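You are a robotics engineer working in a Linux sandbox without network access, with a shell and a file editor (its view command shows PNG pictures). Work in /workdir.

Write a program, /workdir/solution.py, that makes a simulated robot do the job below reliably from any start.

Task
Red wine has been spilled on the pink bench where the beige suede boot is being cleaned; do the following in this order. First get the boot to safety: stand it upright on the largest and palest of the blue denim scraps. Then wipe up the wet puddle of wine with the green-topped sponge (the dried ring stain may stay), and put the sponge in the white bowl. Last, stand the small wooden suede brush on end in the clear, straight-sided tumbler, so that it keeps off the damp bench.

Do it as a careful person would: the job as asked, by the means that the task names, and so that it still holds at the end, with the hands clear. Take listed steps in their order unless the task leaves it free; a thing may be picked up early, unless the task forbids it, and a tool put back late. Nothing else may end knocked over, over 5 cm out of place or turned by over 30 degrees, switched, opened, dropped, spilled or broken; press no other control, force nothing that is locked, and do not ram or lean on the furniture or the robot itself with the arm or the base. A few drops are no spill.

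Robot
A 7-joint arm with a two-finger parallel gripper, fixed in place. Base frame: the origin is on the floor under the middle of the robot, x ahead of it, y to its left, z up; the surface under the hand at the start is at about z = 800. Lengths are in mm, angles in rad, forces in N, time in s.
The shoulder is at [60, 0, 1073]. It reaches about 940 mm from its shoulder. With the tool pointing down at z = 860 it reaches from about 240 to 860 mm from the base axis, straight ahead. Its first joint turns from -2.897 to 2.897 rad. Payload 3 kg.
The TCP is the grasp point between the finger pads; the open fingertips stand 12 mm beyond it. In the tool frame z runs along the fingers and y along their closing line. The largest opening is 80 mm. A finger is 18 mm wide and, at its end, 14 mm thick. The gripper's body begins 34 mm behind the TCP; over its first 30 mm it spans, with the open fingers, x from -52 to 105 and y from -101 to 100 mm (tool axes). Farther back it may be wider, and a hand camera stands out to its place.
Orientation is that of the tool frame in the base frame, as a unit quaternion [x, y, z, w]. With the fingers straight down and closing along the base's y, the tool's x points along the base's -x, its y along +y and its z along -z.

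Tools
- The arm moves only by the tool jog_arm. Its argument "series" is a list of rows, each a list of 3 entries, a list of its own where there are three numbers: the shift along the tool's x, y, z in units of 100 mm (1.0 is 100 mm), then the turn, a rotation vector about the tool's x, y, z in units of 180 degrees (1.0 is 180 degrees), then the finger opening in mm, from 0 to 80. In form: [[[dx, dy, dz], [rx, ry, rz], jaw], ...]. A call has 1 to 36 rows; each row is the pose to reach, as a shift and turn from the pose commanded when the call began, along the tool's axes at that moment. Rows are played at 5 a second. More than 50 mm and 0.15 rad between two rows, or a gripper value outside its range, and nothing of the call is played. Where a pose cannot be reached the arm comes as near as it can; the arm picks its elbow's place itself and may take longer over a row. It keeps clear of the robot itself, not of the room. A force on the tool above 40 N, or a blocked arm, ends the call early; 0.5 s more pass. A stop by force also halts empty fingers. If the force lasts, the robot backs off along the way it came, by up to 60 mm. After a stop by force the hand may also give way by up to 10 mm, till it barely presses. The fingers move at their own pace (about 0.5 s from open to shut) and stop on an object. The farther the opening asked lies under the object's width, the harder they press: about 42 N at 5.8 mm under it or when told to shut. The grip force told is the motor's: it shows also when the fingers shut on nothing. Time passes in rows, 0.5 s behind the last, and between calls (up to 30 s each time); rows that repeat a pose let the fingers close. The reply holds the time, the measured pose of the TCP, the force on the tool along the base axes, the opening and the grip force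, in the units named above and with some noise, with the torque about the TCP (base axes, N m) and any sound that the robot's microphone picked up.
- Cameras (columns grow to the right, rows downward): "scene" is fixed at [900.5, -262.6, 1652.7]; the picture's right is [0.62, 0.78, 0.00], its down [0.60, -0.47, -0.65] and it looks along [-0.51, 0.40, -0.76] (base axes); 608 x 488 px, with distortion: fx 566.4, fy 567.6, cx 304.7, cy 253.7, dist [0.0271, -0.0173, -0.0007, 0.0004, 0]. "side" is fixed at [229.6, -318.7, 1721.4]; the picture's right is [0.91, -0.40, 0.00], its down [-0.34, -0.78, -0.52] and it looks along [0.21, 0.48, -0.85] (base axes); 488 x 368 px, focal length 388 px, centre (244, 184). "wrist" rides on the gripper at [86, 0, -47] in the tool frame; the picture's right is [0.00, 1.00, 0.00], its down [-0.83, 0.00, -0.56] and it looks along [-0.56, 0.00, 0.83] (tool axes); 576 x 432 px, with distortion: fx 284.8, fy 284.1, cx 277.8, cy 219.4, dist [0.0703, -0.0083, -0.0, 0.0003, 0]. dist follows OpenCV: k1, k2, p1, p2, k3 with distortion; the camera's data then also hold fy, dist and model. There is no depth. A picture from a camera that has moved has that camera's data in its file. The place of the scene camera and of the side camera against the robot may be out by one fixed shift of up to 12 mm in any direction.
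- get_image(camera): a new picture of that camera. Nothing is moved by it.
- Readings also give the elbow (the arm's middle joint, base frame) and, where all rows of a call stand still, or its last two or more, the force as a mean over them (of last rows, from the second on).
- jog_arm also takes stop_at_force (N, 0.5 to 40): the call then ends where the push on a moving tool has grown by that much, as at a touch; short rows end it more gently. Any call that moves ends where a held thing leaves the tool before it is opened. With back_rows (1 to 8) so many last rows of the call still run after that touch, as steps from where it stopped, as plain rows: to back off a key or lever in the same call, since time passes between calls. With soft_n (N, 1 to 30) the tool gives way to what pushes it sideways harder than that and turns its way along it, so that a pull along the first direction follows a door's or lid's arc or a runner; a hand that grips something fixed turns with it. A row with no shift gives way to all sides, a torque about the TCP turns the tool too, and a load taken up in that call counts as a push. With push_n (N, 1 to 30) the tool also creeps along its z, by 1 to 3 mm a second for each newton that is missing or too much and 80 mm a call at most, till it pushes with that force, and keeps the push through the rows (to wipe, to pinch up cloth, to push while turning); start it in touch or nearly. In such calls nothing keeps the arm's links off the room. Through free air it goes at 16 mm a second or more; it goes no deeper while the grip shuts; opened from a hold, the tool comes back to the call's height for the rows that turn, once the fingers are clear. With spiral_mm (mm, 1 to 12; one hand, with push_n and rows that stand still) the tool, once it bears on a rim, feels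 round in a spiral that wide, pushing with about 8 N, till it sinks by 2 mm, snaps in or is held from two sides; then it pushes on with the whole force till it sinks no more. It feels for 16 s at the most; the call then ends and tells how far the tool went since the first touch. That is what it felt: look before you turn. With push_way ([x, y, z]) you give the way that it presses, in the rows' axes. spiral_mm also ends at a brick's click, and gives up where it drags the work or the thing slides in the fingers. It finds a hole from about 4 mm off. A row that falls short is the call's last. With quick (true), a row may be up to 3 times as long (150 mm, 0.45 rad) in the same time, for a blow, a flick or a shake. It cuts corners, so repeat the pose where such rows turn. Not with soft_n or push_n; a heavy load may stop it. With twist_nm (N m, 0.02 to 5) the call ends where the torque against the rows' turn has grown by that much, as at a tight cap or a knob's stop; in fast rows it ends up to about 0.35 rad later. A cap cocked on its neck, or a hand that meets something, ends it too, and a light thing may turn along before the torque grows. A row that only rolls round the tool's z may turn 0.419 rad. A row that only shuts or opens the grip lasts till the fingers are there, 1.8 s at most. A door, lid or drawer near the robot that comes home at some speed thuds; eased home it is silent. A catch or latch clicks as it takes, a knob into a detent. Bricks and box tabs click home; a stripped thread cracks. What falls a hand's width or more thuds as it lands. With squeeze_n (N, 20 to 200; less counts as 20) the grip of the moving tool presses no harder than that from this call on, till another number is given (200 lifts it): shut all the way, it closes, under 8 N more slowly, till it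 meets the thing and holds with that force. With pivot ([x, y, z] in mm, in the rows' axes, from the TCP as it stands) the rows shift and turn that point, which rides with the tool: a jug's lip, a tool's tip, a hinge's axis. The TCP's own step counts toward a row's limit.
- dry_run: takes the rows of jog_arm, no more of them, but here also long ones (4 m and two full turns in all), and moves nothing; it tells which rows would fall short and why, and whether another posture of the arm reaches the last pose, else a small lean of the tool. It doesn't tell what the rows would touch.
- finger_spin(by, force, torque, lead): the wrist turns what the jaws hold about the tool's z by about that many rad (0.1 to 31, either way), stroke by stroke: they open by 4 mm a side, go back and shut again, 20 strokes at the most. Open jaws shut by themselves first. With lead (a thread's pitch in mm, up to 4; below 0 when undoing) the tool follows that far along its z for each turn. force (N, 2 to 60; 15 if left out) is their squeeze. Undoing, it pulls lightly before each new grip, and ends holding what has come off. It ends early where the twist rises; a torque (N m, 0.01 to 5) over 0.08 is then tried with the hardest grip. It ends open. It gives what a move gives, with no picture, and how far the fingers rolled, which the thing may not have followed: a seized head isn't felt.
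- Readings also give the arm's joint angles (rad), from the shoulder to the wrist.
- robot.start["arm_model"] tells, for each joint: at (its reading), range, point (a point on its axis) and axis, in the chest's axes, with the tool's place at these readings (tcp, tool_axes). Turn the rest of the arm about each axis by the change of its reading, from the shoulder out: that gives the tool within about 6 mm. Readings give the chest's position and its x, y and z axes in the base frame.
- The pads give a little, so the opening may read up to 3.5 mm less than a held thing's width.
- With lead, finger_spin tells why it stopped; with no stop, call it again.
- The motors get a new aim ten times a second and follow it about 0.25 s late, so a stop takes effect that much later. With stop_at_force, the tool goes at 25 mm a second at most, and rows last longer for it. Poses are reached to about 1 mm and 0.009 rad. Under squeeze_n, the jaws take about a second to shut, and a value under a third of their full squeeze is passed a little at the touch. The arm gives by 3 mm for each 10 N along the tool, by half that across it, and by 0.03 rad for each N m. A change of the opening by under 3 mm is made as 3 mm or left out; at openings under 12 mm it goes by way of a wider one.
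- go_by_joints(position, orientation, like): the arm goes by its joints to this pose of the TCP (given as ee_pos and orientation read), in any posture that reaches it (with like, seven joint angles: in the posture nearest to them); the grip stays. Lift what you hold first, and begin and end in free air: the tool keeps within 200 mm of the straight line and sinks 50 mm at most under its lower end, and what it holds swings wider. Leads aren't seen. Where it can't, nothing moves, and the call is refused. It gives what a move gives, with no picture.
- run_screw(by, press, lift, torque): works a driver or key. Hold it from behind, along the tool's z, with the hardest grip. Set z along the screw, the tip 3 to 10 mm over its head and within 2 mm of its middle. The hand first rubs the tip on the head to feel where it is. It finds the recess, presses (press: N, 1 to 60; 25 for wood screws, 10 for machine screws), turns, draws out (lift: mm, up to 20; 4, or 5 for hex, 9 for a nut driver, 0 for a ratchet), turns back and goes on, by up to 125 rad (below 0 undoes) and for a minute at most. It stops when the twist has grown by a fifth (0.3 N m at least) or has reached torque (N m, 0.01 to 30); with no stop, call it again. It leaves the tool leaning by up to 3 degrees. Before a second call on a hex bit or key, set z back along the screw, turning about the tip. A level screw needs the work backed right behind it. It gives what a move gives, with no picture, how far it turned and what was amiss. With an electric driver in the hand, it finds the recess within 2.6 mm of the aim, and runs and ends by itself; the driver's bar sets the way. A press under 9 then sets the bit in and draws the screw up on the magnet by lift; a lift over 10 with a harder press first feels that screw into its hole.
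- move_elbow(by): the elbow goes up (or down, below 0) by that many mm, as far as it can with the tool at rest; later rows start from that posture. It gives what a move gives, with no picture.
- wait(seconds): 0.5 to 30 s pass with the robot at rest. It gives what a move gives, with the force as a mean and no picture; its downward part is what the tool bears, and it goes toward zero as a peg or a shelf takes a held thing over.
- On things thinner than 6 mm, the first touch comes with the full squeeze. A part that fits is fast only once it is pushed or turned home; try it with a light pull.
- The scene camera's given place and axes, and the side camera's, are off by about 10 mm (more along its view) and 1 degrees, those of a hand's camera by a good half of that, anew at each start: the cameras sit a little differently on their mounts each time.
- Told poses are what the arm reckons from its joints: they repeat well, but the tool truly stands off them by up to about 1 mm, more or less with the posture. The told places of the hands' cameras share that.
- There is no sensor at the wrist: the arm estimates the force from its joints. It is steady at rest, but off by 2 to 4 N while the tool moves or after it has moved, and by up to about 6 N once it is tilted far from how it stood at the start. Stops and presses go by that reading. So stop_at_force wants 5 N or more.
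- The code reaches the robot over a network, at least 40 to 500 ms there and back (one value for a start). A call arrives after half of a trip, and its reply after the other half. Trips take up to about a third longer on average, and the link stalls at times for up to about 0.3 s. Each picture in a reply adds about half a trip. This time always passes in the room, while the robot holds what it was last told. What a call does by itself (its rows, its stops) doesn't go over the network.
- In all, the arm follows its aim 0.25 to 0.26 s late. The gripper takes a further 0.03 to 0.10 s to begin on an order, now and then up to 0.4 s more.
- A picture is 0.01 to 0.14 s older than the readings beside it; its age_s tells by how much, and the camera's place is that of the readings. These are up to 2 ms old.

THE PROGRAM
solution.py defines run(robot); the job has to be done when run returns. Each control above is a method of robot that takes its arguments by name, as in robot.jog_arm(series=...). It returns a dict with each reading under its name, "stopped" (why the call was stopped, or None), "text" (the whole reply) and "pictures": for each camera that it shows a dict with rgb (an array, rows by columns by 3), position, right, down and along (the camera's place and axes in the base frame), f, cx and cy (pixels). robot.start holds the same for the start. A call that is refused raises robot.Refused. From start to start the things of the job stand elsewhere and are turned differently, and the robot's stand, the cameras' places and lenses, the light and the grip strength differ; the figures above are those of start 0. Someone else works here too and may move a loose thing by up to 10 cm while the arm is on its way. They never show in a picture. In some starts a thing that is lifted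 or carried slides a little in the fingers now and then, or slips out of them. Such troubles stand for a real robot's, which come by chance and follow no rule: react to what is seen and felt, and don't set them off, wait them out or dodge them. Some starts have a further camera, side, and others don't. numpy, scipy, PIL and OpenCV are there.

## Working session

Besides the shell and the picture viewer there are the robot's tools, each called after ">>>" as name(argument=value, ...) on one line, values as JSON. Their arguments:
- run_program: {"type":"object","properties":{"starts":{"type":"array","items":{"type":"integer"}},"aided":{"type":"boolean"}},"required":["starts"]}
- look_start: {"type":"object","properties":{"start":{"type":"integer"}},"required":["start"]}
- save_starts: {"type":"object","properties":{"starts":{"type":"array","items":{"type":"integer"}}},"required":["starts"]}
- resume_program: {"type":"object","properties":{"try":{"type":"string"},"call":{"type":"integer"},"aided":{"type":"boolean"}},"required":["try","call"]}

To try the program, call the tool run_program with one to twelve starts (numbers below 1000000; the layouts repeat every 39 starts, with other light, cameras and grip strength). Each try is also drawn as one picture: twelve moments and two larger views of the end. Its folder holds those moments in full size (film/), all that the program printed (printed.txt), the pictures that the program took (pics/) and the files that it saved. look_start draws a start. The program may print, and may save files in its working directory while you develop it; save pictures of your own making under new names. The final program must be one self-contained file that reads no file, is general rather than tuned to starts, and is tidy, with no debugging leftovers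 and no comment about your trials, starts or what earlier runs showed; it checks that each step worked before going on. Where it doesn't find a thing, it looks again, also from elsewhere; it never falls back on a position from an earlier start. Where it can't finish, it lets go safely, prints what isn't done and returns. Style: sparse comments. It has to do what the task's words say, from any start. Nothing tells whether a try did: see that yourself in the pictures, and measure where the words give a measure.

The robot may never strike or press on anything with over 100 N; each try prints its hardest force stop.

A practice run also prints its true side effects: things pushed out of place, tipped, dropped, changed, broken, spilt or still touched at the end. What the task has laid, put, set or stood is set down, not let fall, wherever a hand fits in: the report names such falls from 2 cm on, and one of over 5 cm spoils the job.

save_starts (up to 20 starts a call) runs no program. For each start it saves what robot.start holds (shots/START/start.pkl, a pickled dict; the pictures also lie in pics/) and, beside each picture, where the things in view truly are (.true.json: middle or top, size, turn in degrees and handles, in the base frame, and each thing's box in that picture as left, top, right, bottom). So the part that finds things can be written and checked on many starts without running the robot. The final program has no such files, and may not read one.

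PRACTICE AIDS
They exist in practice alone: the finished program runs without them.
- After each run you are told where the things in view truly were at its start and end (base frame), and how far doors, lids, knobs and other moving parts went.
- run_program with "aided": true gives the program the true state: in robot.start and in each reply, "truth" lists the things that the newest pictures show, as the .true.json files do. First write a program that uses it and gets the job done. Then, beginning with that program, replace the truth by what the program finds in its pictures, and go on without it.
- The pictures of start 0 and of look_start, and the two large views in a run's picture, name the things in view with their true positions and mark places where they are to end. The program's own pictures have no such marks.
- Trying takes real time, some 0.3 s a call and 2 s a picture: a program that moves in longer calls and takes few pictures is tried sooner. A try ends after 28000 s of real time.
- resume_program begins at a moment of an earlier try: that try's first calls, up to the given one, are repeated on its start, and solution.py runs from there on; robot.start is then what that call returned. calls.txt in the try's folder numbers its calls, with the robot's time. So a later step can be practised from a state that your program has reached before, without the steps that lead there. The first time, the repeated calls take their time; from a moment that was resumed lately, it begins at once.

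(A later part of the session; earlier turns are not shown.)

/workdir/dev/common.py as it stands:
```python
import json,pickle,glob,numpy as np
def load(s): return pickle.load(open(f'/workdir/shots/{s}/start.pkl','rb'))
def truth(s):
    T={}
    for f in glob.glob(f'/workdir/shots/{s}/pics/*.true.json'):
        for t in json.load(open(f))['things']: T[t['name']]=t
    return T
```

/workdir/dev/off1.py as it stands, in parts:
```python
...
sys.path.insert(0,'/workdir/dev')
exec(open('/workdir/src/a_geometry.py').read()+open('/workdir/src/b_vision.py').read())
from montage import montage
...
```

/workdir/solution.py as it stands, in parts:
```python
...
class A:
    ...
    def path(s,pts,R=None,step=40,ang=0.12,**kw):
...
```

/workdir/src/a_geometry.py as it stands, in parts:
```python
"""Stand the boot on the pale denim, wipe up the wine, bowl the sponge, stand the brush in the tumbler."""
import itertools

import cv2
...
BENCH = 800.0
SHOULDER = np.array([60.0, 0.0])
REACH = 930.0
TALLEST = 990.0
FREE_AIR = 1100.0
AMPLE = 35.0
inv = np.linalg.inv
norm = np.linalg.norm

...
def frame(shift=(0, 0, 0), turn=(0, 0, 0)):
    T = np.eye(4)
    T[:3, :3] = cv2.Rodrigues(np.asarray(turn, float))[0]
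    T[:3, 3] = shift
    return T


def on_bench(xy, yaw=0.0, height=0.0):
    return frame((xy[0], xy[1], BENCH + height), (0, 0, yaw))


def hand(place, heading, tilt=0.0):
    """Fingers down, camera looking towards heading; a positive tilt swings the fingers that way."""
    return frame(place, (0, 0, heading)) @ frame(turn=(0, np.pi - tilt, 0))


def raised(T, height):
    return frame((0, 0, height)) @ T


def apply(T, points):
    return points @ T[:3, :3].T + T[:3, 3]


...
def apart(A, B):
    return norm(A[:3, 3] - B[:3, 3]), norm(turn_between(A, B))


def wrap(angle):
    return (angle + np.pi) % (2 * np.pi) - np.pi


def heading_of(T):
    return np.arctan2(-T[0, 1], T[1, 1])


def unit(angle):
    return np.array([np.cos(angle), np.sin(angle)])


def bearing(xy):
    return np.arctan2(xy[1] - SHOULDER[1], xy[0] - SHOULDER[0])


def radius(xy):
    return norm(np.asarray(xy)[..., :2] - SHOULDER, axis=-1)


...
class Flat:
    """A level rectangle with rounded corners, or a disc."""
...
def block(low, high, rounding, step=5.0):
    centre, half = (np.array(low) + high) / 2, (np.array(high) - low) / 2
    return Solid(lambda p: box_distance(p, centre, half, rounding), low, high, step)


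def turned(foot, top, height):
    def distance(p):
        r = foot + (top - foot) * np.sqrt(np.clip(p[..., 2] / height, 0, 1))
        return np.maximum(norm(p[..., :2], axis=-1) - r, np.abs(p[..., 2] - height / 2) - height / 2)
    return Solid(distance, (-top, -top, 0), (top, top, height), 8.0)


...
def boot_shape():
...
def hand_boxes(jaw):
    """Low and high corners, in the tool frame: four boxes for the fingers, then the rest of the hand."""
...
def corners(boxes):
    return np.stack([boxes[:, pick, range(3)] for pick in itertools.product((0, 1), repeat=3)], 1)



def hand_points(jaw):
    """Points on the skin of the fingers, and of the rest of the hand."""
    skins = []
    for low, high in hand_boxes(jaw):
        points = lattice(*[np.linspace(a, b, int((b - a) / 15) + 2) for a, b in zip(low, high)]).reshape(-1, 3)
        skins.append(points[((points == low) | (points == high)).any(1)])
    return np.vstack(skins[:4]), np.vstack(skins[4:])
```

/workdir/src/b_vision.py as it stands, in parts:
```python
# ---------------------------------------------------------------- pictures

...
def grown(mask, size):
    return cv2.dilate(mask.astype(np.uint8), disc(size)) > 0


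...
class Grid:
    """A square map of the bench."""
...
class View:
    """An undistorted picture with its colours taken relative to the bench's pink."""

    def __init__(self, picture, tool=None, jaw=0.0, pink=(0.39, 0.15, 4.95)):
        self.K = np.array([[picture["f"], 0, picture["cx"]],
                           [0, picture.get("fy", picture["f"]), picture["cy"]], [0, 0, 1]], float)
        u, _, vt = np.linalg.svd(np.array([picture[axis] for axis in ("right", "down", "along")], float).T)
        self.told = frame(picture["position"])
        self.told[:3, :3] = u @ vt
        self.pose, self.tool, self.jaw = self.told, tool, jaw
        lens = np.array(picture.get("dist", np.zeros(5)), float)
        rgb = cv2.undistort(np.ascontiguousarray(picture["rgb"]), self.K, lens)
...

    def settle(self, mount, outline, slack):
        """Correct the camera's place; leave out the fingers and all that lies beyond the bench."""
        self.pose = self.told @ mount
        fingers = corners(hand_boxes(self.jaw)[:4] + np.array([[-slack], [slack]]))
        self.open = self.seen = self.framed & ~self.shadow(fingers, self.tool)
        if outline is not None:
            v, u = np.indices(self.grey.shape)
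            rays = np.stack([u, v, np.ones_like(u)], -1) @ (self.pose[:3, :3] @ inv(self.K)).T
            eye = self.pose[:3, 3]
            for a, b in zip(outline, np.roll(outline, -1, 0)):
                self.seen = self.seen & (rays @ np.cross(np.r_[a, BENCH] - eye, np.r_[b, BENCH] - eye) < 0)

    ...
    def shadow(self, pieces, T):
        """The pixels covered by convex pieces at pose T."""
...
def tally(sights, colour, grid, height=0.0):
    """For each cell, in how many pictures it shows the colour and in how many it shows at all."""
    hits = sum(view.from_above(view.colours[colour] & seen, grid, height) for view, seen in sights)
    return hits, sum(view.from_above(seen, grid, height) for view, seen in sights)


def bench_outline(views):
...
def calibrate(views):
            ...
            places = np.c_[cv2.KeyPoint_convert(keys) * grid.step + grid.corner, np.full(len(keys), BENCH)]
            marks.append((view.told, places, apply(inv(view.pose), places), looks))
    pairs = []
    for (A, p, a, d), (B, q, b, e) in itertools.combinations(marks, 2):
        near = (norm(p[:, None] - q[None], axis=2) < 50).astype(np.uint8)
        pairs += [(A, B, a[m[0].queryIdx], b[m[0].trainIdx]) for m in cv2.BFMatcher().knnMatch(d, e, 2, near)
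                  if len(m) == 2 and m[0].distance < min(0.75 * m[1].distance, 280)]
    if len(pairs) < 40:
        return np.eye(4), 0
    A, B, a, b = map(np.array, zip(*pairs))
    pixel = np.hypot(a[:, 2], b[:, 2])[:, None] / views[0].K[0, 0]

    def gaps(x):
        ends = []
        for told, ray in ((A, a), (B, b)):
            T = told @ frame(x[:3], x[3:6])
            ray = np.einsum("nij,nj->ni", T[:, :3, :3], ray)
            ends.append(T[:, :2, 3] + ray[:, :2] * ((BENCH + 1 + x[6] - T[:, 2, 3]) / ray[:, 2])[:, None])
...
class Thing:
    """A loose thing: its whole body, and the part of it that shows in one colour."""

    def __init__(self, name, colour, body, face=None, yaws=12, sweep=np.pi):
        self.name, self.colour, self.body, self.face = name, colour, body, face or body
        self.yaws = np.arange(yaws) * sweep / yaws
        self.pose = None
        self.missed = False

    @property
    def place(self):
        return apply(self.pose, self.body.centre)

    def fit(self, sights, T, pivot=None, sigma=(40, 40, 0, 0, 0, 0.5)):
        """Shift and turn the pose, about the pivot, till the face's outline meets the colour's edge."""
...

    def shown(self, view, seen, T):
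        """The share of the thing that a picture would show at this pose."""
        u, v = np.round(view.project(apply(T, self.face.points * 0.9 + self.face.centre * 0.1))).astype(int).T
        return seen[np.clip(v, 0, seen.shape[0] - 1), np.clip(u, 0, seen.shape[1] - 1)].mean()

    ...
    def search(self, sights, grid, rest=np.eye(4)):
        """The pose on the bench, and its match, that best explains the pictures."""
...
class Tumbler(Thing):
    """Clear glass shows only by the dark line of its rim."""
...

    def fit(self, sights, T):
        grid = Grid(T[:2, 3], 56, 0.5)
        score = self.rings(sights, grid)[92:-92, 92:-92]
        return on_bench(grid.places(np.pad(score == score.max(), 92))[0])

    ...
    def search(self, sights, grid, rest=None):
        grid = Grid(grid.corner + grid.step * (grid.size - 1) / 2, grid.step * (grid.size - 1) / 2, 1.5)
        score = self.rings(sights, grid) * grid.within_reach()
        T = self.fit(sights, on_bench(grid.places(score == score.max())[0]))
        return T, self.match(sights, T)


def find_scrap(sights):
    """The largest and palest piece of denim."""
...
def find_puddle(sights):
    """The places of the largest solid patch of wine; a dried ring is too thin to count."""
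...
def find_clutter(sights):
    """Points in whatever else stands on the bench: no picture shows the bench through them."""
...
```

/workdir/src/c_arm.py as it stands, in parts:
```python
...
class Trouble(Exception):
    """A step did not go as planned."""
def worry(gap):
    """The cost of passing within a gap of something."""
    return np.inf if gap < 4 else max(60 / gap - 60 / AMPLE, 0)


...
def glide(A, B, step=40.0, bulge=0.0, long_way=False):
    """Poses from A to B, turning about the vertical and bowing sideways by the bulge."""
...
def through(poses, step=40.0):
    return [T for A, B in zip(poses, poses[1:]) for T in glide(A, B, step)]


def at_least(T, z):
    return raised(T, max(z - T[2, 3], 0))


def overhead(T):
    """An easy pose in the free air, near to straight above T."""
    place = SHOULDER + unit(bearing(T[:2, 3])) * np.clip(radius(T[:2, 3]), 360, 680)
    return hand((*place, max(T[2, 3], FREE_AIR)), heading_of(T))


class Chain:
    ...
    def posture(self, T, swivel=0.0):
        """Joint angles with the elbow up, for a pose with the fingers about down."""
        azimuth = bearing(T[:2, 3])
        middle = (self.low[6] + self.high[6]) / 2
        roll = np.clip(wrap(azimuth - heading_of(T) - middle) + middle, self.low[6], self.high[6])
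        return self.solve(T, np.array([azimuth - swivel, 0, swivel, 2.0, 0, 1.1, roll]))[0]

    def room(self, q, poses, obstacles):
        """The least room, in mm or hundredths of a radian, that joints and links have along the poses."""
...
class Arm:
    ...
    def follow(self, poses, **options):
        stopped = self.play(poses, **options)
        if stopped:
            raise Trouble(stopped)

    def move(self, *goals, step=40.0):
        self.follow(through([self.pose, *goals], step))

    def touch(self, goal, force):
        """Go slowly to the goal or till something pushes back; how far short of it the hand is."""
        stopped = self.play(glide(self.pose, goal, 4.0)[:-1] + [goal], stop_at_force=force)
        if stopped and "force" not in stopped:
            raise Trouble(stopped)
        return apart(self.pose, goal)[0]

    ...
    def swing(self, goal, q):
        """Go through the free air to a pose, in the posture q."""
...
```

```bash
cd /workdir && python3 - <<'E'
s=open('src/a_geometry.py').read()
s=s.replace("1)\n\n\n\ndef hand_points","1)\n\n\ndef hand_points")
open('src/a_geometry.py','w').write(s)
s=open('src/b_vision.py').read()
s=s.replace('''    def settle(self, mount, outline, slack):
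        """Correct the camera's place; leave out the fingers and all that lies beyond the bench."""
        self.pose = self.told @ mount
        fingers = corners(hand_boxes(self.jaw)[:4] + np.array([[-slack], [slack]]))
''','''    def settle(self, mount, outline):
        """Correct the camera's place; leave out the fingers and all that lies beyond the bench."""
        self.pose, slack = (self.told, 12) if mount is None else (self.told @ mount, 3)
        fingers = corners(hand_boxes(self.jaw)[:4] + np.array([[-slack], [slack]]))
''')
s=s.replace("        return np.eye(4), 0\n","        return None, 0\n")
s=s.replace('''    def __init__(self, name, colour, body, face=None, yaws=12, sweep=np.pi):
        self.name, self.colour, self.body, self.face = name, colour, body, face or body
        self.yaws = np.arange(yaws) * sweep / yaws
        self.pose = None
        self.missed = False
''','''    def __init__(self, name, colour, body, face=None, yaws=12, sweep=np.pi, good=0.7):
        self.name, self.colour, self.body, self.face, self.good = name, colour, body, face or body, good
        self.yaws = np.arange(yaws) * sweep / yaws
        self.pose = None
''')
s=s.replace('''    def shown(self, view, seen, T):''','''    def shift(self, A, B):
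        return norm(apply(A, self.face.points) - apply(B, self.face.points), axis=1).max()

    def shown(self, view, seen, T):''')
s=s.replace('''    def fit(self, sights, T):
        grid = Grid(T[:2, 3], 56, 0.5)''','''    def fit(self, sights, T, **_):
        grid = Grid(T[:2, 3], 56, 0.5)''')
open('src/b_vision.py','w').write(s+"\n\n")
E
cat > src/d_job.py <<'E'

# ---------------------------------------------------------------- the job

class Worker:
    """Sees, takes, carries and sets down the things on the bench."""

    def __init__(self, robot):
        self.robot, self.arm = robot, Arm(robot)
        self.boot = Thing("boot", "suede", boot_shape(), yaws=24, sweep=2 * np.pi, good=0.6)
        self.sponge = Thing("sponge", "green", block((-44, -31, 0), (44, 31, 32), 4), Flat((44, 30.5), 8, 29.5))
        self.bowl = Thing("bowl", "white", turned(35, 75, 61), Flat((74, 74), 74, 60), yaws=1)
        self.brush = Thing("brush", "wood", block((-60, -20, 0), (60, 20, 33), 3), block((-60, -20, 15), (60, 20, 33), 4))
        self.tumbler = Tumbler()
        self.things = [self.boot, self.sponge, self.bowl, self.brush, self.tumbler]
        self.scrap = self.wine = self.mount = self.outline = None
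        self.clutter, self.pink = np.zeros((0, 3)), PINK
        self.held = self.hold = self.taken_at = None

    def picture(self):
        view = View(self.robot.get_image(camera="wrist")["pictures"]["wrist"], self.arm.pose, self.arm.width, self.pink)
        view.settle(self.mount, self.outline)
        return view

    def picture_from(self, T):
        self.arm.swing(T, self.arm.chain.posture(T))
        return self.picture()

    def sights(self, views, thing=None):
        """The pictures, each with the part of it that no other thing covers."""
        others = [other for other in self.things if other not in (thing, self.tumbler) and other.pose is not None]
        if thing is self.tumbler:
            others = [other for other in others if other in (self.boot, self.held)]
        sights = []
        for view in views:
            covered = np.zeros_like(view.seen)
            for other in others:
                if other is self.held:
                    covered |= grown(view.shadow(other.body.pieces, view.tool @ self.hold), 14)
                else:
                    covered |= grown(view.shadow(other.body.pieces, other.pose), 3)
            sights.append((view, view.seen & ~covered))
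        return sights

    def spot(self, thing, views, within=None):
        """Bring a thing's pose up to date; False where the pictures don't show it."""
        sights = self.sights(views, thing)
        if thing.pose is not None:
            T = thing.fit(sights, thing.pose)
            if thing.match(sights, T) > thing.good and thing.shift(T, thing.pose) < 25:
                thing.pose = T
                return True
        T, match = thing.search(sights, Grid(thing.pose[:2, 3], within, 4.0) if within else Grid(SHOULDER, REACH, 5.0))
        if match > thing.good:
            thing.pose = T
        return match > thing.good

    def watch(self, thing):
        """Look once, for it and for anything else that was moved; how far it is from where it was."""
        view, before = self.picture(), thing.pose
        for other in self.things:
            if other not in (thing, self.held):
                sights = self.sights([view], other)
                if other.shown(*sights[0], other.pose) > 0.7 and other.match(sights, other.pose) < 0.3:
                    self.spot(other, [view], 260)
        return thing.shift(before, thing.pose) if self.spot(thing, [view], 260) else np.inf

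    def wide_views(self, offsets):
        return [hand((*(SHOULDER + 380 * unit(self.middle + offset)), 1260), self.middle + offset, -0.15)
                for offset in offsets if abs(self.middle + offset) < 2.7]

    def views_around(self, place, turns):
        azimuth = bearing(place)
        centre = SHOULDER + unit(azimuth) * np.clip(radius(place) - 60, 420, 600)
        return [hand((*(centre + 50 * unit(azimuth + turn)), FREE_AIR + 40 * bool(self.held)), azimuth + turn, -0.45)
                for turn in turns]

    def find(self, thing):
        """Look for it from one place after another."""
        near = [] if thing.pose is None else self.views_around(thing.pose[:2, 3], (0, 1.3, -1.3))
        views = []
        for T in near + self.wide_views((0, 0.6, 1.2, -0.6, -1.2)):
            views.append(self.picture_from(T))
            if self.spot(thing, views[-3:]):
                return
        raise Trouble(f"the {thing.name} is not to be seen")

    def survey(self):
        """Learn the bench, the hand camera's true place, and where everything is."""
        grid = Grid(SHOULDER, 800, 10.0)
        starts = [View(picture) for picture in self.robot.start["pictures"].values()]
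        places = grid.places(tally([(view, view.open) for view in starts], "bench", grid)[0] > 0.5)
        self.middle = bearing(places[radius(places) < 800].mean(0)) if len(places) else self.arm.q[0]
        views = []
        for offsets, turns in (((-0.6, 0, 0.6), (-1.3, 0, 1.3, 2.6)), ((1.2, 0.3, -0.3, -1.2), (-0.7, 0.7, 2.0))):
            views += [self.picture_from(T) for T in self.wide_views(offsets)]
            self.pink = np.median([view.pink for view in views], 0)
            self.settle(views)
            self.scrap = find_scrap(self.sights(views))
            if self.scrap:
                views += [self.picture_from(T) for T in self.views_around(self.scrap.pose[:2, 3], turns)]
            self.mount, marks = calibrate(views)
            self.settle(views)
            found = [self.spot(thing, views) for thing in self.things]
            sights = self.sights(views)
            self.scrap, self.wine, self.clutter = find_scrap(sights), find_puddle(sights), find_clutter(sights)
            if all(found) and self.scrap and self.wine is not None and marks > 100:
                break
        if not self.scrap or self.wine is None:
            raise Trouble("the scrap or the puddle is not to be seen")
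        for thing in self.things:
            if thing.pose is None:
                self.find(thing)

    def settle(self, views):
        self.outline = bench_outline(views)
        for view in views:
            view.settle(self.mount, self.outline)

    def obstacles(self, *skipped):
        return cKDTree(np.vstack([self.clutter] + [apply(thing.pose, thing.body.points) for thing in self.things
                                                   if thing not in skipped and thing is not self.held]))

    def clearance(self, poses, obstacles, jaw):
        """The least gap that the hand, and what it holds, keeps along the poses."""
        fingers, rest = hand_points(round(jaw))
        points = np.vstack([fingers, rest] + ([apply(self.hold, self.held.body.points[::3])] if self.held else []))
        least = AMPLE
        for T in poses:
            least = min(least, apply(T, rest)[:, 2].min() - BENCH + 10,
                        obstacles.query(apply(T, points), distance_upper_bound=least)[0].min())
            if least < 4:
                break
        return least

    def take(self, thing, grips, jaw, hover, shut):
        """Grip it by the best of the (cost, tool pose in its frame) pairs, watching it on the way in."""
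        arm = self.arm
        for _ in range(6):
            grip = self.reach_over(thing, grips, jaw, hover)
            moved = self.watch(thing)
            if moved < 15:
                arm.move(raised(thing.pose @ grip, 40))
                seen_at, moved = thing.pose, self.watch(thing)
            if moved < 10:
                if arm.touch(seen_at @ grip, 10) < 4 and self.watch(thing) < 12:
                    arm.grip(shut)
                    thing.pose = seen_at
                    self.held, self.hold, self.taken_at = thing, inv(arm.pose) @ seen_at, arm.pose
                    return
                arm.move(raised(arm.pose, 60))
            if moved == np.inf:
                self.find(thing)
        raise Trouble(f"the {thing.name} could not be reached")

    def reach_over(self, thing, grips, jaw, hover):
        arm, obstacles, options = self.arm, self.obstacles(thing), []
        for cost, grip in grips:
            T = thing.pose @ grip
            cost += worry(self.clearance([raised(T, height) for height in (0, 30, 60, 100, 150)], obstacles, jaw))
            options += [(cost + abs(swivel), (grip, swivel, [overhead(T), at_least(raised(T, hover), TALLEST + 20), T]))
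                        for swivel in (0, 0.5, -0.5)]

        def strain(option):
            _, swivel, way = option
            q = arm.chain.posture(way[0], swivel)
            return worry(arm.chain.room(q, through(way, 70), obstacles)) + (q is not None and 0.1 * abs(q - arm.q)[6])

        grip, swivel, way = choose(options, strain)
        above = raised(way[-1], hover)
        distance, angle = apart(arm.pose, above)
        arm.jaw = float(jaw)
        if distance > 150 or angle > 0.5 or self.clearance(glide(arm.pose, above), self.obstacles(), jaw) < 15:
            arm.swing(way[0], arm.chain.posture(way[0], swivel))
            arm.move(way[1], above)
        else:
            arm.move(above)
        return grip

    def carry(self, goals, target=None):
        """Go to the start of the best of the (cost, poses) pairs by a low, clear route; its poses."""
        arm, options = self.arm, []
        everything, others = self.obstacles(), self.obstacles(target)
        for cost, way in goals:
            cost += worry(self.clearance(through([way[0], *way], 30), others, arm.width))
            spin = abs(wrap(heading_of(way[0]) - heading_of(arm.pose)))
            for lift, bulge, long_way in itertools.product((0, 35, 70, 115, 180), (0, 90, -90), (False, True)):
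                turning = 2 * np.pi - spin if long_way else spin
                options.append((cost + lift / 50 + abs(bulge) / 120 + 0.3 * turning, (way, lift, bulge, long_way)))

        def route(way, lift, bulge, long_way):
            z = max(arm.pose[2, 3], way[0][2, 3]) + lift
            A, B = at_least(arm.pose, z), at_least(way[0], z)
            return glide(arm.pose, A, 32) + glide(A, B, 32, bulge, long_way) + glide(B, way[0], 32)

        def strain(option):
            poses = route(*option)
            cost = worry(self.clearance(poses[2:-1], everything, arm.width))
            return cost if cost == np.inf else cost + worry(
                arm.chain.room(arm.q, poses[::2] + through([poses[-1], *option[0]], 70), others))

        option = choose(options, strain)
        arm.follow(route(*option))
        self.check_hold()
        return option[0]

    def check_hold(self):
        """See how the held thing sits in the fingers now."""
        thing, view = self.held, self.picture()
        sights = [(view, view.seen)]
        T = thing.fit(sights, view.tool @ self.hold, pivot=view.tool, sigma=(8, 4, 8, 0.05, 0.15, 0.05))
        thing.pose = view.tool @ self.hold
        trace("hold", thing.name, inv(view.tool) @ T @ inv(self.hold), thing.match(sights, T), thing.match(sights, thing.pose))
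        if self.arm.width < 6 or self.arm.squeeze < 2:
            self.held = None
            raise Trouble(f"the {thing.name} slipped out of the fingers")

    def release(self, jaw):
        self.held.pose, self.held = self.arm.pose @ self.hold, None
        self.arm.grip(jaw)


class Job(Worker):
    def stand_boot(self):
        arm, boot, scrap = self.arm, self.boot, self.scrap
        wall = frame((-7, 0, 168), (0, -0.075, 0))
        self.take(boot, [(4 * abs(tilt), wall @ hand((0, 0, 0), side, tilt))
                         for side in (np.pi / 2, -np.pi / 2) for tilt in (0, 0.25, -0.25)], 52, 115, 0)
        arm.move(raised(arm.pose, 25), step=12)
        self.check_hold()
        way = self.carry(self.boot_places())
        self.watch(scrap)
        arm.touch(raised(way[-1], -8), 6)
        self.release(52)
        arm.move(raised(arm.pose, 115))
        if self.watch(boot) == np.inf:
            self.find(boot)
        self.watch(scrap)

    def boot_places(self):
        """Poses across the scrap's corners that leave the hand room at the sponge, the puddle and the bowl."""
        diagonal = np.arctan2(*self.scrap.face.half[::-1])
        upper = self.boot.body.points[self.boot.body.points[:, 2] > 45]
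        goals = []
        for yaw, aside in itertools.product(np.radians(np.arange(0, 360, 15)), ((0, 0), (0, 12), (0, -12), (12, 0), (-12, 0))):
            askew = abs(np.arcsin(abs(np.sin(yaw))) - diagonal)
            P = self.scrap.pose @ frame(turn=(0, 0, yaw)) @ frame((*aside, 2))
            tree = cKDTree(apply(P, upper)[:, :2])
            gaps = tree.query([self.sponge.place[:2], self.wine.mean(0), self.bowl.place[:2]])[0]
            crowding = (np.maximum((125, 170, 125) - gaps, 0) / 25) ** 2
            goals.append((6 * askew + norm(aside) / 8 + crowding.sum(), [raised(P @ inv(self.hold), 25), P @ inv(self.hold)]))
        return sorted(goals, key=lambda goal: goal[0])[:40]

    def take_sponge(self):
        self.take(self.sponge, [(6 * abs(tilt) + 10 * abs(roll), frame((0, 0, 22), (roll, 0, 0)) @ hand((0, 0, 0), side, tilt))
                                for side in (0, np.pi) for tilt in (0, -0.3, 0.2) for roll in (0, 0.2, -0.2)], 80, 130, 32)
        self.arm.move(raised(self.arm.pose, 25))
        self.check_hold()

    def wipe(self):
        arm = self.arm
        if self.held is not self.sponge:
            self.take_sponge()
        wet = self.wine
        for _ in range(5):
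            way = self.carry(self.strokes(wet))
            arm.move(way[1], step=10)
            arm.follow(through(way[1:], 22), push_n=7, push_way=(-arm.pose[2, :3]).tolist())
            arm.move(raised(arm.pose, 25))
            wet = self.wine_left()
            if len(wet) < 4:
                return
        raise Trouble("some wine stays on the bench")

    def strokes(self, wet):
        """Ways to rub the sponge to and fro, along the fingers' closing line, over the wet places."""
        goals = []
        for yaw, short in itertools.product(np.radians(np.arange(0, 360, 15)), (0, 15)):
            local = apply(frame(turn=(0, 0, -yaw)), np.c_[wet, np.zeros(len(wet))])[:, :2]
            middle, half = (local.max(0) + local.min(0)) / 2, np.ptp(local, axis=0) / 2
            x, y = max(half[0] - 30, 0), max(half[1], 30) - short
            lanes = np.linspace(-x, x, int(np.ceil(x / 30)) + 1)
            stops = [(lane, side * y) for lane in lanes for side in (-1, 1, -1, 1, -1, 1, -1)]
            way = [on_bench((0, 0), yaw, -2) @ frame((*(middle + stop), 0)) @ inv(self.hold) for stop in stops]
            goals.append((short / 10, [raised(way[0], 25), *way]))
        return goals

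    def wine_left(self):
        centre, grid = self.wine.mean(0), Grid(self.wine.mean(0), 130, 1.5)
        near = cKDTree(self.wine).query(grid.places(np.ones((grid.size,) * 2)))[0].reshape(grid.size, -1) < 40
        self.carry([(0, [hand((*(centre + 80 * unit(heading)), 980), heading, -0.3)])
                    for heading in heading_of(self.arm.pose) + np.arange(8) * np.pi / 4])
        hits, looks = tally(self.sights([self.picture()]), "wine", grid)
        trace("left", (near & (hits > 0.5)).sum(), (near & (looks > 0.5)).sum() / near.sum())
        return grid.places(near & (hits > 0.5))

    def bowl_sponge(self):
        arm, bowl = self.arm, self.bowl
        if self.held is not self.sponge:
            self.take_sponge()
        for _ in range(4):
            outward = np.r_[unit(bearing(bowl.place) - np.pi / 2), 0]
            poses = [(8 * lean, frame(bowl.pose[:3, 3] + (0, 0, 34), lean * outward) @ frame((0, 0, -16), (0, 0, yaw)) @ inv(self.hold))
                     for yaw in np.radians(np.arange(0, 360, 30)) for lean in (0, 0.15, 0.3)]
            way = self.carry([(cost, [raised(T, 70), T]) for cost, T in poses], bowl)
            before, moved = bowl.pose, self.watch(bowl)
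            if moved < 12:
                break
            if moved == np.inf:
                self.find(bowl)
        goal = frame(bowl.pose[:3, 3] - before[:3, 3]) @ way[-1]
        arm.move(raised(goal, 20), step=20)
        arm.touch(raised(goal, -4), 6)
        self.release(70)
        arm.move(raised(arm.pose, 130))
        self.picture()

    def stand_brush(self):
        arm, brush, tumbler = self.arm, self.brush, self.tumbler
        self.take(brush, [(5 * abs(slant - 0.72), frame(turn=(0, 0, end)) @ hand((50, 0, 25), 0, -slant))
                          for end in (0, np.pi) for slant in (0.72, 0.6, 0.5, 0.82)], 62, 110, 0)
        arm.move(raised(arm.pose, 25), step=12)
        self.check_hold()
        upright = frame((0, 0, 68), (0, -np.pi / 2 * np.sign(inv(self.hold)[0, 3]), 0)) @ frame(-brush.body.centre)
        for _ in range(4):
            poses = [on_bench(tumbler.pose[:2, 3], yaw, 8) @ upright @ inv(self.hold) for yaw in np.radians(np.arange(0, 360, 15))]
            way = self.carry([(0, [raised(T, 125) @ frame((0, side, 0)), raised(T, 125), T]) for T in poses for side in (70, -70)], tumbler)
            before, moved = tumbler.pose, self.watch(tumbler)
            if moved < 12:
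                break
            if moved == np.inf:
                self.find(tumbler)
        goal = frame(tumbler.pose[:3, 3] - before[:3, 3]) @ way[-1]
        arm.move(raised(goal, 125), raised(goal, 110), step=25)
        self.picture()
        arm.touch(raised(goal, 60), 7)
        self.picture()
        arm.touch(goal, 6)
        self.release(56)
        arm.move(raised(arm.pose, 40) @ frame((0, 0, -20)), step=15)
        self.picture_from(self.views_around(tumbler.place, (0,))[0])


def run(robot):
    job = Job(robot)
    job.survey()
    job.stand_boot()
    job.wipe()
    job.bowl_sponge()
    job.stand_brush()
E
python3 - <<'E'
s=open('/workdir/src/a_geometry.py').read()
s=s.replace("AMPLE = 35.0\n","AMPLE = 35.0\nPINK = (0.39, 0.15, 4.95)\n").replace("import itertools\n","import functools\nimport itertools\n").replace("def hand_points(jaw):","@functools.cache\ndef hand_points(jaw):")
open('/workdir/src/a_geometry.py','w').write(s)
s=open('/workdir/src/b_vision.py').read()
s=s.replace("pink=(0.39, 0.15, 4.95)","pink=PINK")
open('/workdir/src/b_vision.py','w').write(s)
E
cat > src/z_dev.py <<'E'


# ================================================================ development only
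import pickle, time, traceback
_F = None; _LOG = []; _T = {}; _now = [0.0]
_NAMES = {'boot': 'suede boot', 'sponge': 'sponge', 'bowl': 'white bowl', 'brush': 'suede brush', 'tumbler': 'tumbler', 'pale denim scrap': 'pale denim scrap', 'scrap': 'pale denim scrap'}
def _fmt(a):
    if isinstance(a, np.ndarray) and a.shape == (4, 4):
        return '<%s %s>' % (' '.join('%.1f' % x for x in a[:3, 3]), ' '.join('%.1f' % x for x in np.degrees(Rotation.from_matrix(a[:3, :3]).as_rotvec())))
    if isinstance(a, (float, np.floating)): return '%.2f' % a
    if isinstance(a, np.ndarray): return np.array2string(a, precision=2, suppress_small=True)
    return str(a)
def trace(*a):
    if _F: print('%6.1f' % _now[0], *map(_fmt, a), file=_F, flush=True)
class _Spy:
    def __init__(s, robot): s._r = robot; s.start = robot.start; s.Refused = robot.Refused; s.last = robot.start; s.n = 0; s.truth(robot.start)
    def truth(s, o):
        for t in o.get('truth') or []:
            old = _T.get(t['name']); _T[t['name']] = t
            if old and norm(np.array(old['centre']) - t['centre']) > 6:
                trace('      ~truth', t['name'], old['centre'], '->', t['centre'], 'yaw', t.get('yaw'), 'tilt', t.get('tilt'))
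    def __getattr__(s, name):
        def call(**kw):
            try: o = getattr(s._r, name)(**kw)
            except s.Refused as e:
                trace('  REFUSED', name, str(e)[:200]); raise
            s.n += 1; _now[0] = o.get('time_s', _now[0])
            if name == 'get_image':
                p = dict(o['pictures'][kw['camera']]); l = s.last
                p.update(ee=(np.array(l['ee_pos']), Rotation.from_quat(l['orientation']).as_matrix()), truth=o.get('truth'), cam=kw['camera'], w=l['grip_width'], t=_now[0], n=s.n, held=_J[0].held and _J[0].held.name, hold=_J[0].hold)
                _LOG.append(p); trace('  #%d pic %d' % (s.n, len(_LOG) - 1), kw['camera'])
            elif name == 'dry_run': trace('  #%d dry' % s.n, str(o.get('would fall short'))[:150])
            else:
                s.last = o; T = frame(o['ee_pos']); T[:3, :3] = Rotation.from_quat(o['orientation']).as_matrix()
                trace('  #%d' % s.n, name[:3], len(kw.get('series', ())), *[f'{k}={v}' for k, v in kw.items() if k in ('stop_at_force', 'push_n')], np.round(o['ee_pos']).astype(int), 'h%d t%d' % (np.degrees(heading_of(T)), np.degrees(np.arccos(-T[2, 2].clip(-1, 1)))), 'F', o['force'], 'w', o['grip_width'], o['grasp_force'], 'q', np.round(o['joint angles'], 1), (o['stopped'] or '')[:70],
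                      *[f'{k}={str(v)[:120]}' for k, v in o.items() if k not in ('stopped', 'text', 'time_s', 'ee_pos', 'orientation', 'force', 'wrist_torque', 'grip_width', 'grasp_force', 'joint angles', 'elbow', 'chest position', 'chest axes', 'truth', 'pictures', 'mean force') and not k.startswith('joints allow')])
            s.truth(o)
            return o
        return call
_J = [None]
def _err(thing):
    t = _T.get(_NAMES.get(thing.name))
    if not t or thing.pose is None: return ''
    return 'err %s yaw %s' % (np.round(thing.place[:2] - t['centre'][:2], 1), round(np.degrees(wrap(heading_of(thing.pose) - np.radians(t['yaw'])))) if 'yaw' in t and thing.name in ('boot', 'brush') else '')
def _wrap(cls, name, show):
    f = getattr(cls, name)
    def g(self, *a, **k):
        t = time.process_time()
        try: r = f(self, *a, **k)
        except Exception as e:
            trace('!!', name, type(e).__name__, str(e)[:100]); raise
        trace(name, *show(self, a, r), 'cpu %.1f' % (time.process_time() - t)); return r
    setattr(cls, name, g)
_wrap(Worker, 'spot', lambda s, a, r: (a[0].name, r, a[0].pose, _err(a[0]), 'm', a[0].pose is not None and a[0].match(s.sights(a[1], a[0]), a[0].pose)))
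_wrap(Worker, 'watch', lambda s, a, r: (a[0].name, r))
_wrap(Worker, 'survey', lambda s, a, r: ('middle', np.degrees(s.middle), 'mount', s.mount, 'scrap', _err(s.scrap), s.scrap.face.half * 2, 'wine', s.wine.mean(0), len(s.wine) * 4, 'clutter', len(s.clutter)))
_wrap(Worker, 'carry', lambda s, a, r: ())
_wrap(Worker, 'reach_over', lambda s, a, r: (a[0].name,))
_calibrate = calibrate
def calibrate(views):
    r = _calibrate(views); trace('calibrate', len(views), *r); return r
_choose = choose
def choose(options, strain):
    n = [0]; res = {}
    def st(o): n[0] += 1; res[id(o)] = strain(o); return res[id(o)]
    t = time.process_time(); r = _choose(options, st)
    trace('   choose', len(options), 'evals', n[0], 'cost', [float(c) for c, o in options if o is r][0], 'strain', float(res[id(r)]), *[x for x in r if not isinstance(x, list)], 'cpu %.1f' % (time.process_time() - t)); return r
_init = Worker.__init__
def _init2(self, robot): _J[0] = self; _init(self, robot)
Worker.__init__ = _init2
_run = run
def run(robot):
    global _F
    _F = open('trace.txt', 'w'); cv2.setNumThreads(1)
    try: _run(_Spy(robot))
    except Exception:
        trace(traceback.format_exc()); print('CRASH', traceback.format_exc()[-200:])
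    j = _J[0]
    for p in _LOG: p['rgb'] = cv2.imencode('.png', np.ascontiguousarray(p['rgb']))[1]
    pickle.dump(dict(pics=_LOG, mount=j.mount, outline=j.outline, clutter=j.clutter, wine=j.wine, pink=j.pink), open('log.pkl', 'wb'))
E
cat > build.sh <<'E'
#!/bin/sh
cd /workdir
if [ "$1" = final ]; then cat src/[a-d]_*.py > solution.py; else cat src/[a-d]_*.py src/z_dev.py > solution.py; fi
python3 -c "import solution"
E
chmod +x build.sh; ./build.sh; df -h /workdir | tail -1; python3 - <<'E'
import sys; sys.path.insert(0,'/workdir/dev'); sys.path.insert(0,'/workdir')
from solution import *
from common import *
for s in range(39):
    st=load(s); T=truth(s); grid = Grid(SHOULDER, 800, 10.0)
    starts = [View(p) for p in st["pictures"].values()]
    places = grid.places(tally([(view, view.open) for view in starts], "bench", grid)[0] > 0.5)
    m=bearing(places[radius(places) < 800].mean(0))
    b=[np.degrees(wrap(bearing(t['centre'])-m)) for t in T.values()]
    print((s,round(np.degrees(m)),round(min(b)),round(max(b))),end=' ')
E
```

```text
/dev/vda        252G  1.7G   80G   3% /
(0, 14, -35, 44) (1, -7, -20, 61) (2, 52, -34, 34) (3, -2, -30, 57) (4, -1, -31, 58) (5, -3, -3, 55) (6, 40, -28, 54) (7, 42, -23, 50) (8, -2, -35, 55) (9, -47, -31, 58) (10, 26, -39, 31) (11, -1, -27, 52) (12, -10, -18, 69) (13, 39, -35, 51) (14, 45, -25, 49) (15, 43, -27, 43) (16, 41, -39, 54) (17, 50, -45, 34) (18, 44, -30, 47) (19, -14, -29, 66) (20, -8, -27, 64) (21, 44, -38, 50) (22, -7, -40, 58) (23, 32, -34, 36) (24, 55, -30, 35) (25, 48, -39, 48) (26, 36, -37, 34) (27, 35, -5, 59) (28, -4, -31, 50) (29, 3, -33, 57) (30, 43, -18, 41) (31, 47, -36, 47) (32, -4, -20, 61) (33, -48, -48, 55) (34, -31, -29, 41) (35, 47, -36, 49) (36, 4, -49, 50) (37, -8, -35, 62) (38, 42, -35, 55) 
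```

>>> run_program(starts=[0], aided=true)

```text
start 0: the program ran to its end; ended at 223 s after 123 calls; force stops 0; side effects: none; picture: runs/009_start0/film.png
truly, at the start (base frame, mm): suede boot middle [676.0, -34.0, 894.0], turned -176.0 degrees; pale denim scrap middle [692.0, 303.0, 801.0], its own corners [[605.0, 216.0, 801.0], [791.0, 236.0, 802.0], [778.0, 384.0, 801.0], [592.0, 364.0, 801.0]], 100% lying open; sponge middle [456.0, 326.0, 816.0]; white bowl middle [381.0, 511.0, 831.0], turned 94.0 degrees; suede brush middle [382.0, -128.0, 816.0], turned 126.0 degrees; tumbler middle [349.0, -5.0, 855.0], turned 108.0 degrees
truly, at the end (base frame, mm): suede boot middle [690.0, 305.0, 895.0], turned -133.0 degrees; pale denim scrap middle [691.0, 302.0, 801.0], its own corners [[604.0, 216.0, 801.0], [790.0, 235.0, 802.0], [777.0, 383.0, 801.0], [591.0, 364.0, 801.0]], 100% lying open; sponge middle [380.0, 512.0, 833.0]; white bowl middle [381.0, 511.0, 831.0], turned 94.0 degrees; suede brush middle [346.0, 1.0, 869.0], turned -61.0 degrees; tumbler middle [349.0, -5.0, 855.0], turned 108.0 degrees
truly, parts that move: small spray bottle trigger turns from 0 (shut) to 20 (open) degrees: -0 at the start, -0 to -0 on the way, -0 at the end
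```

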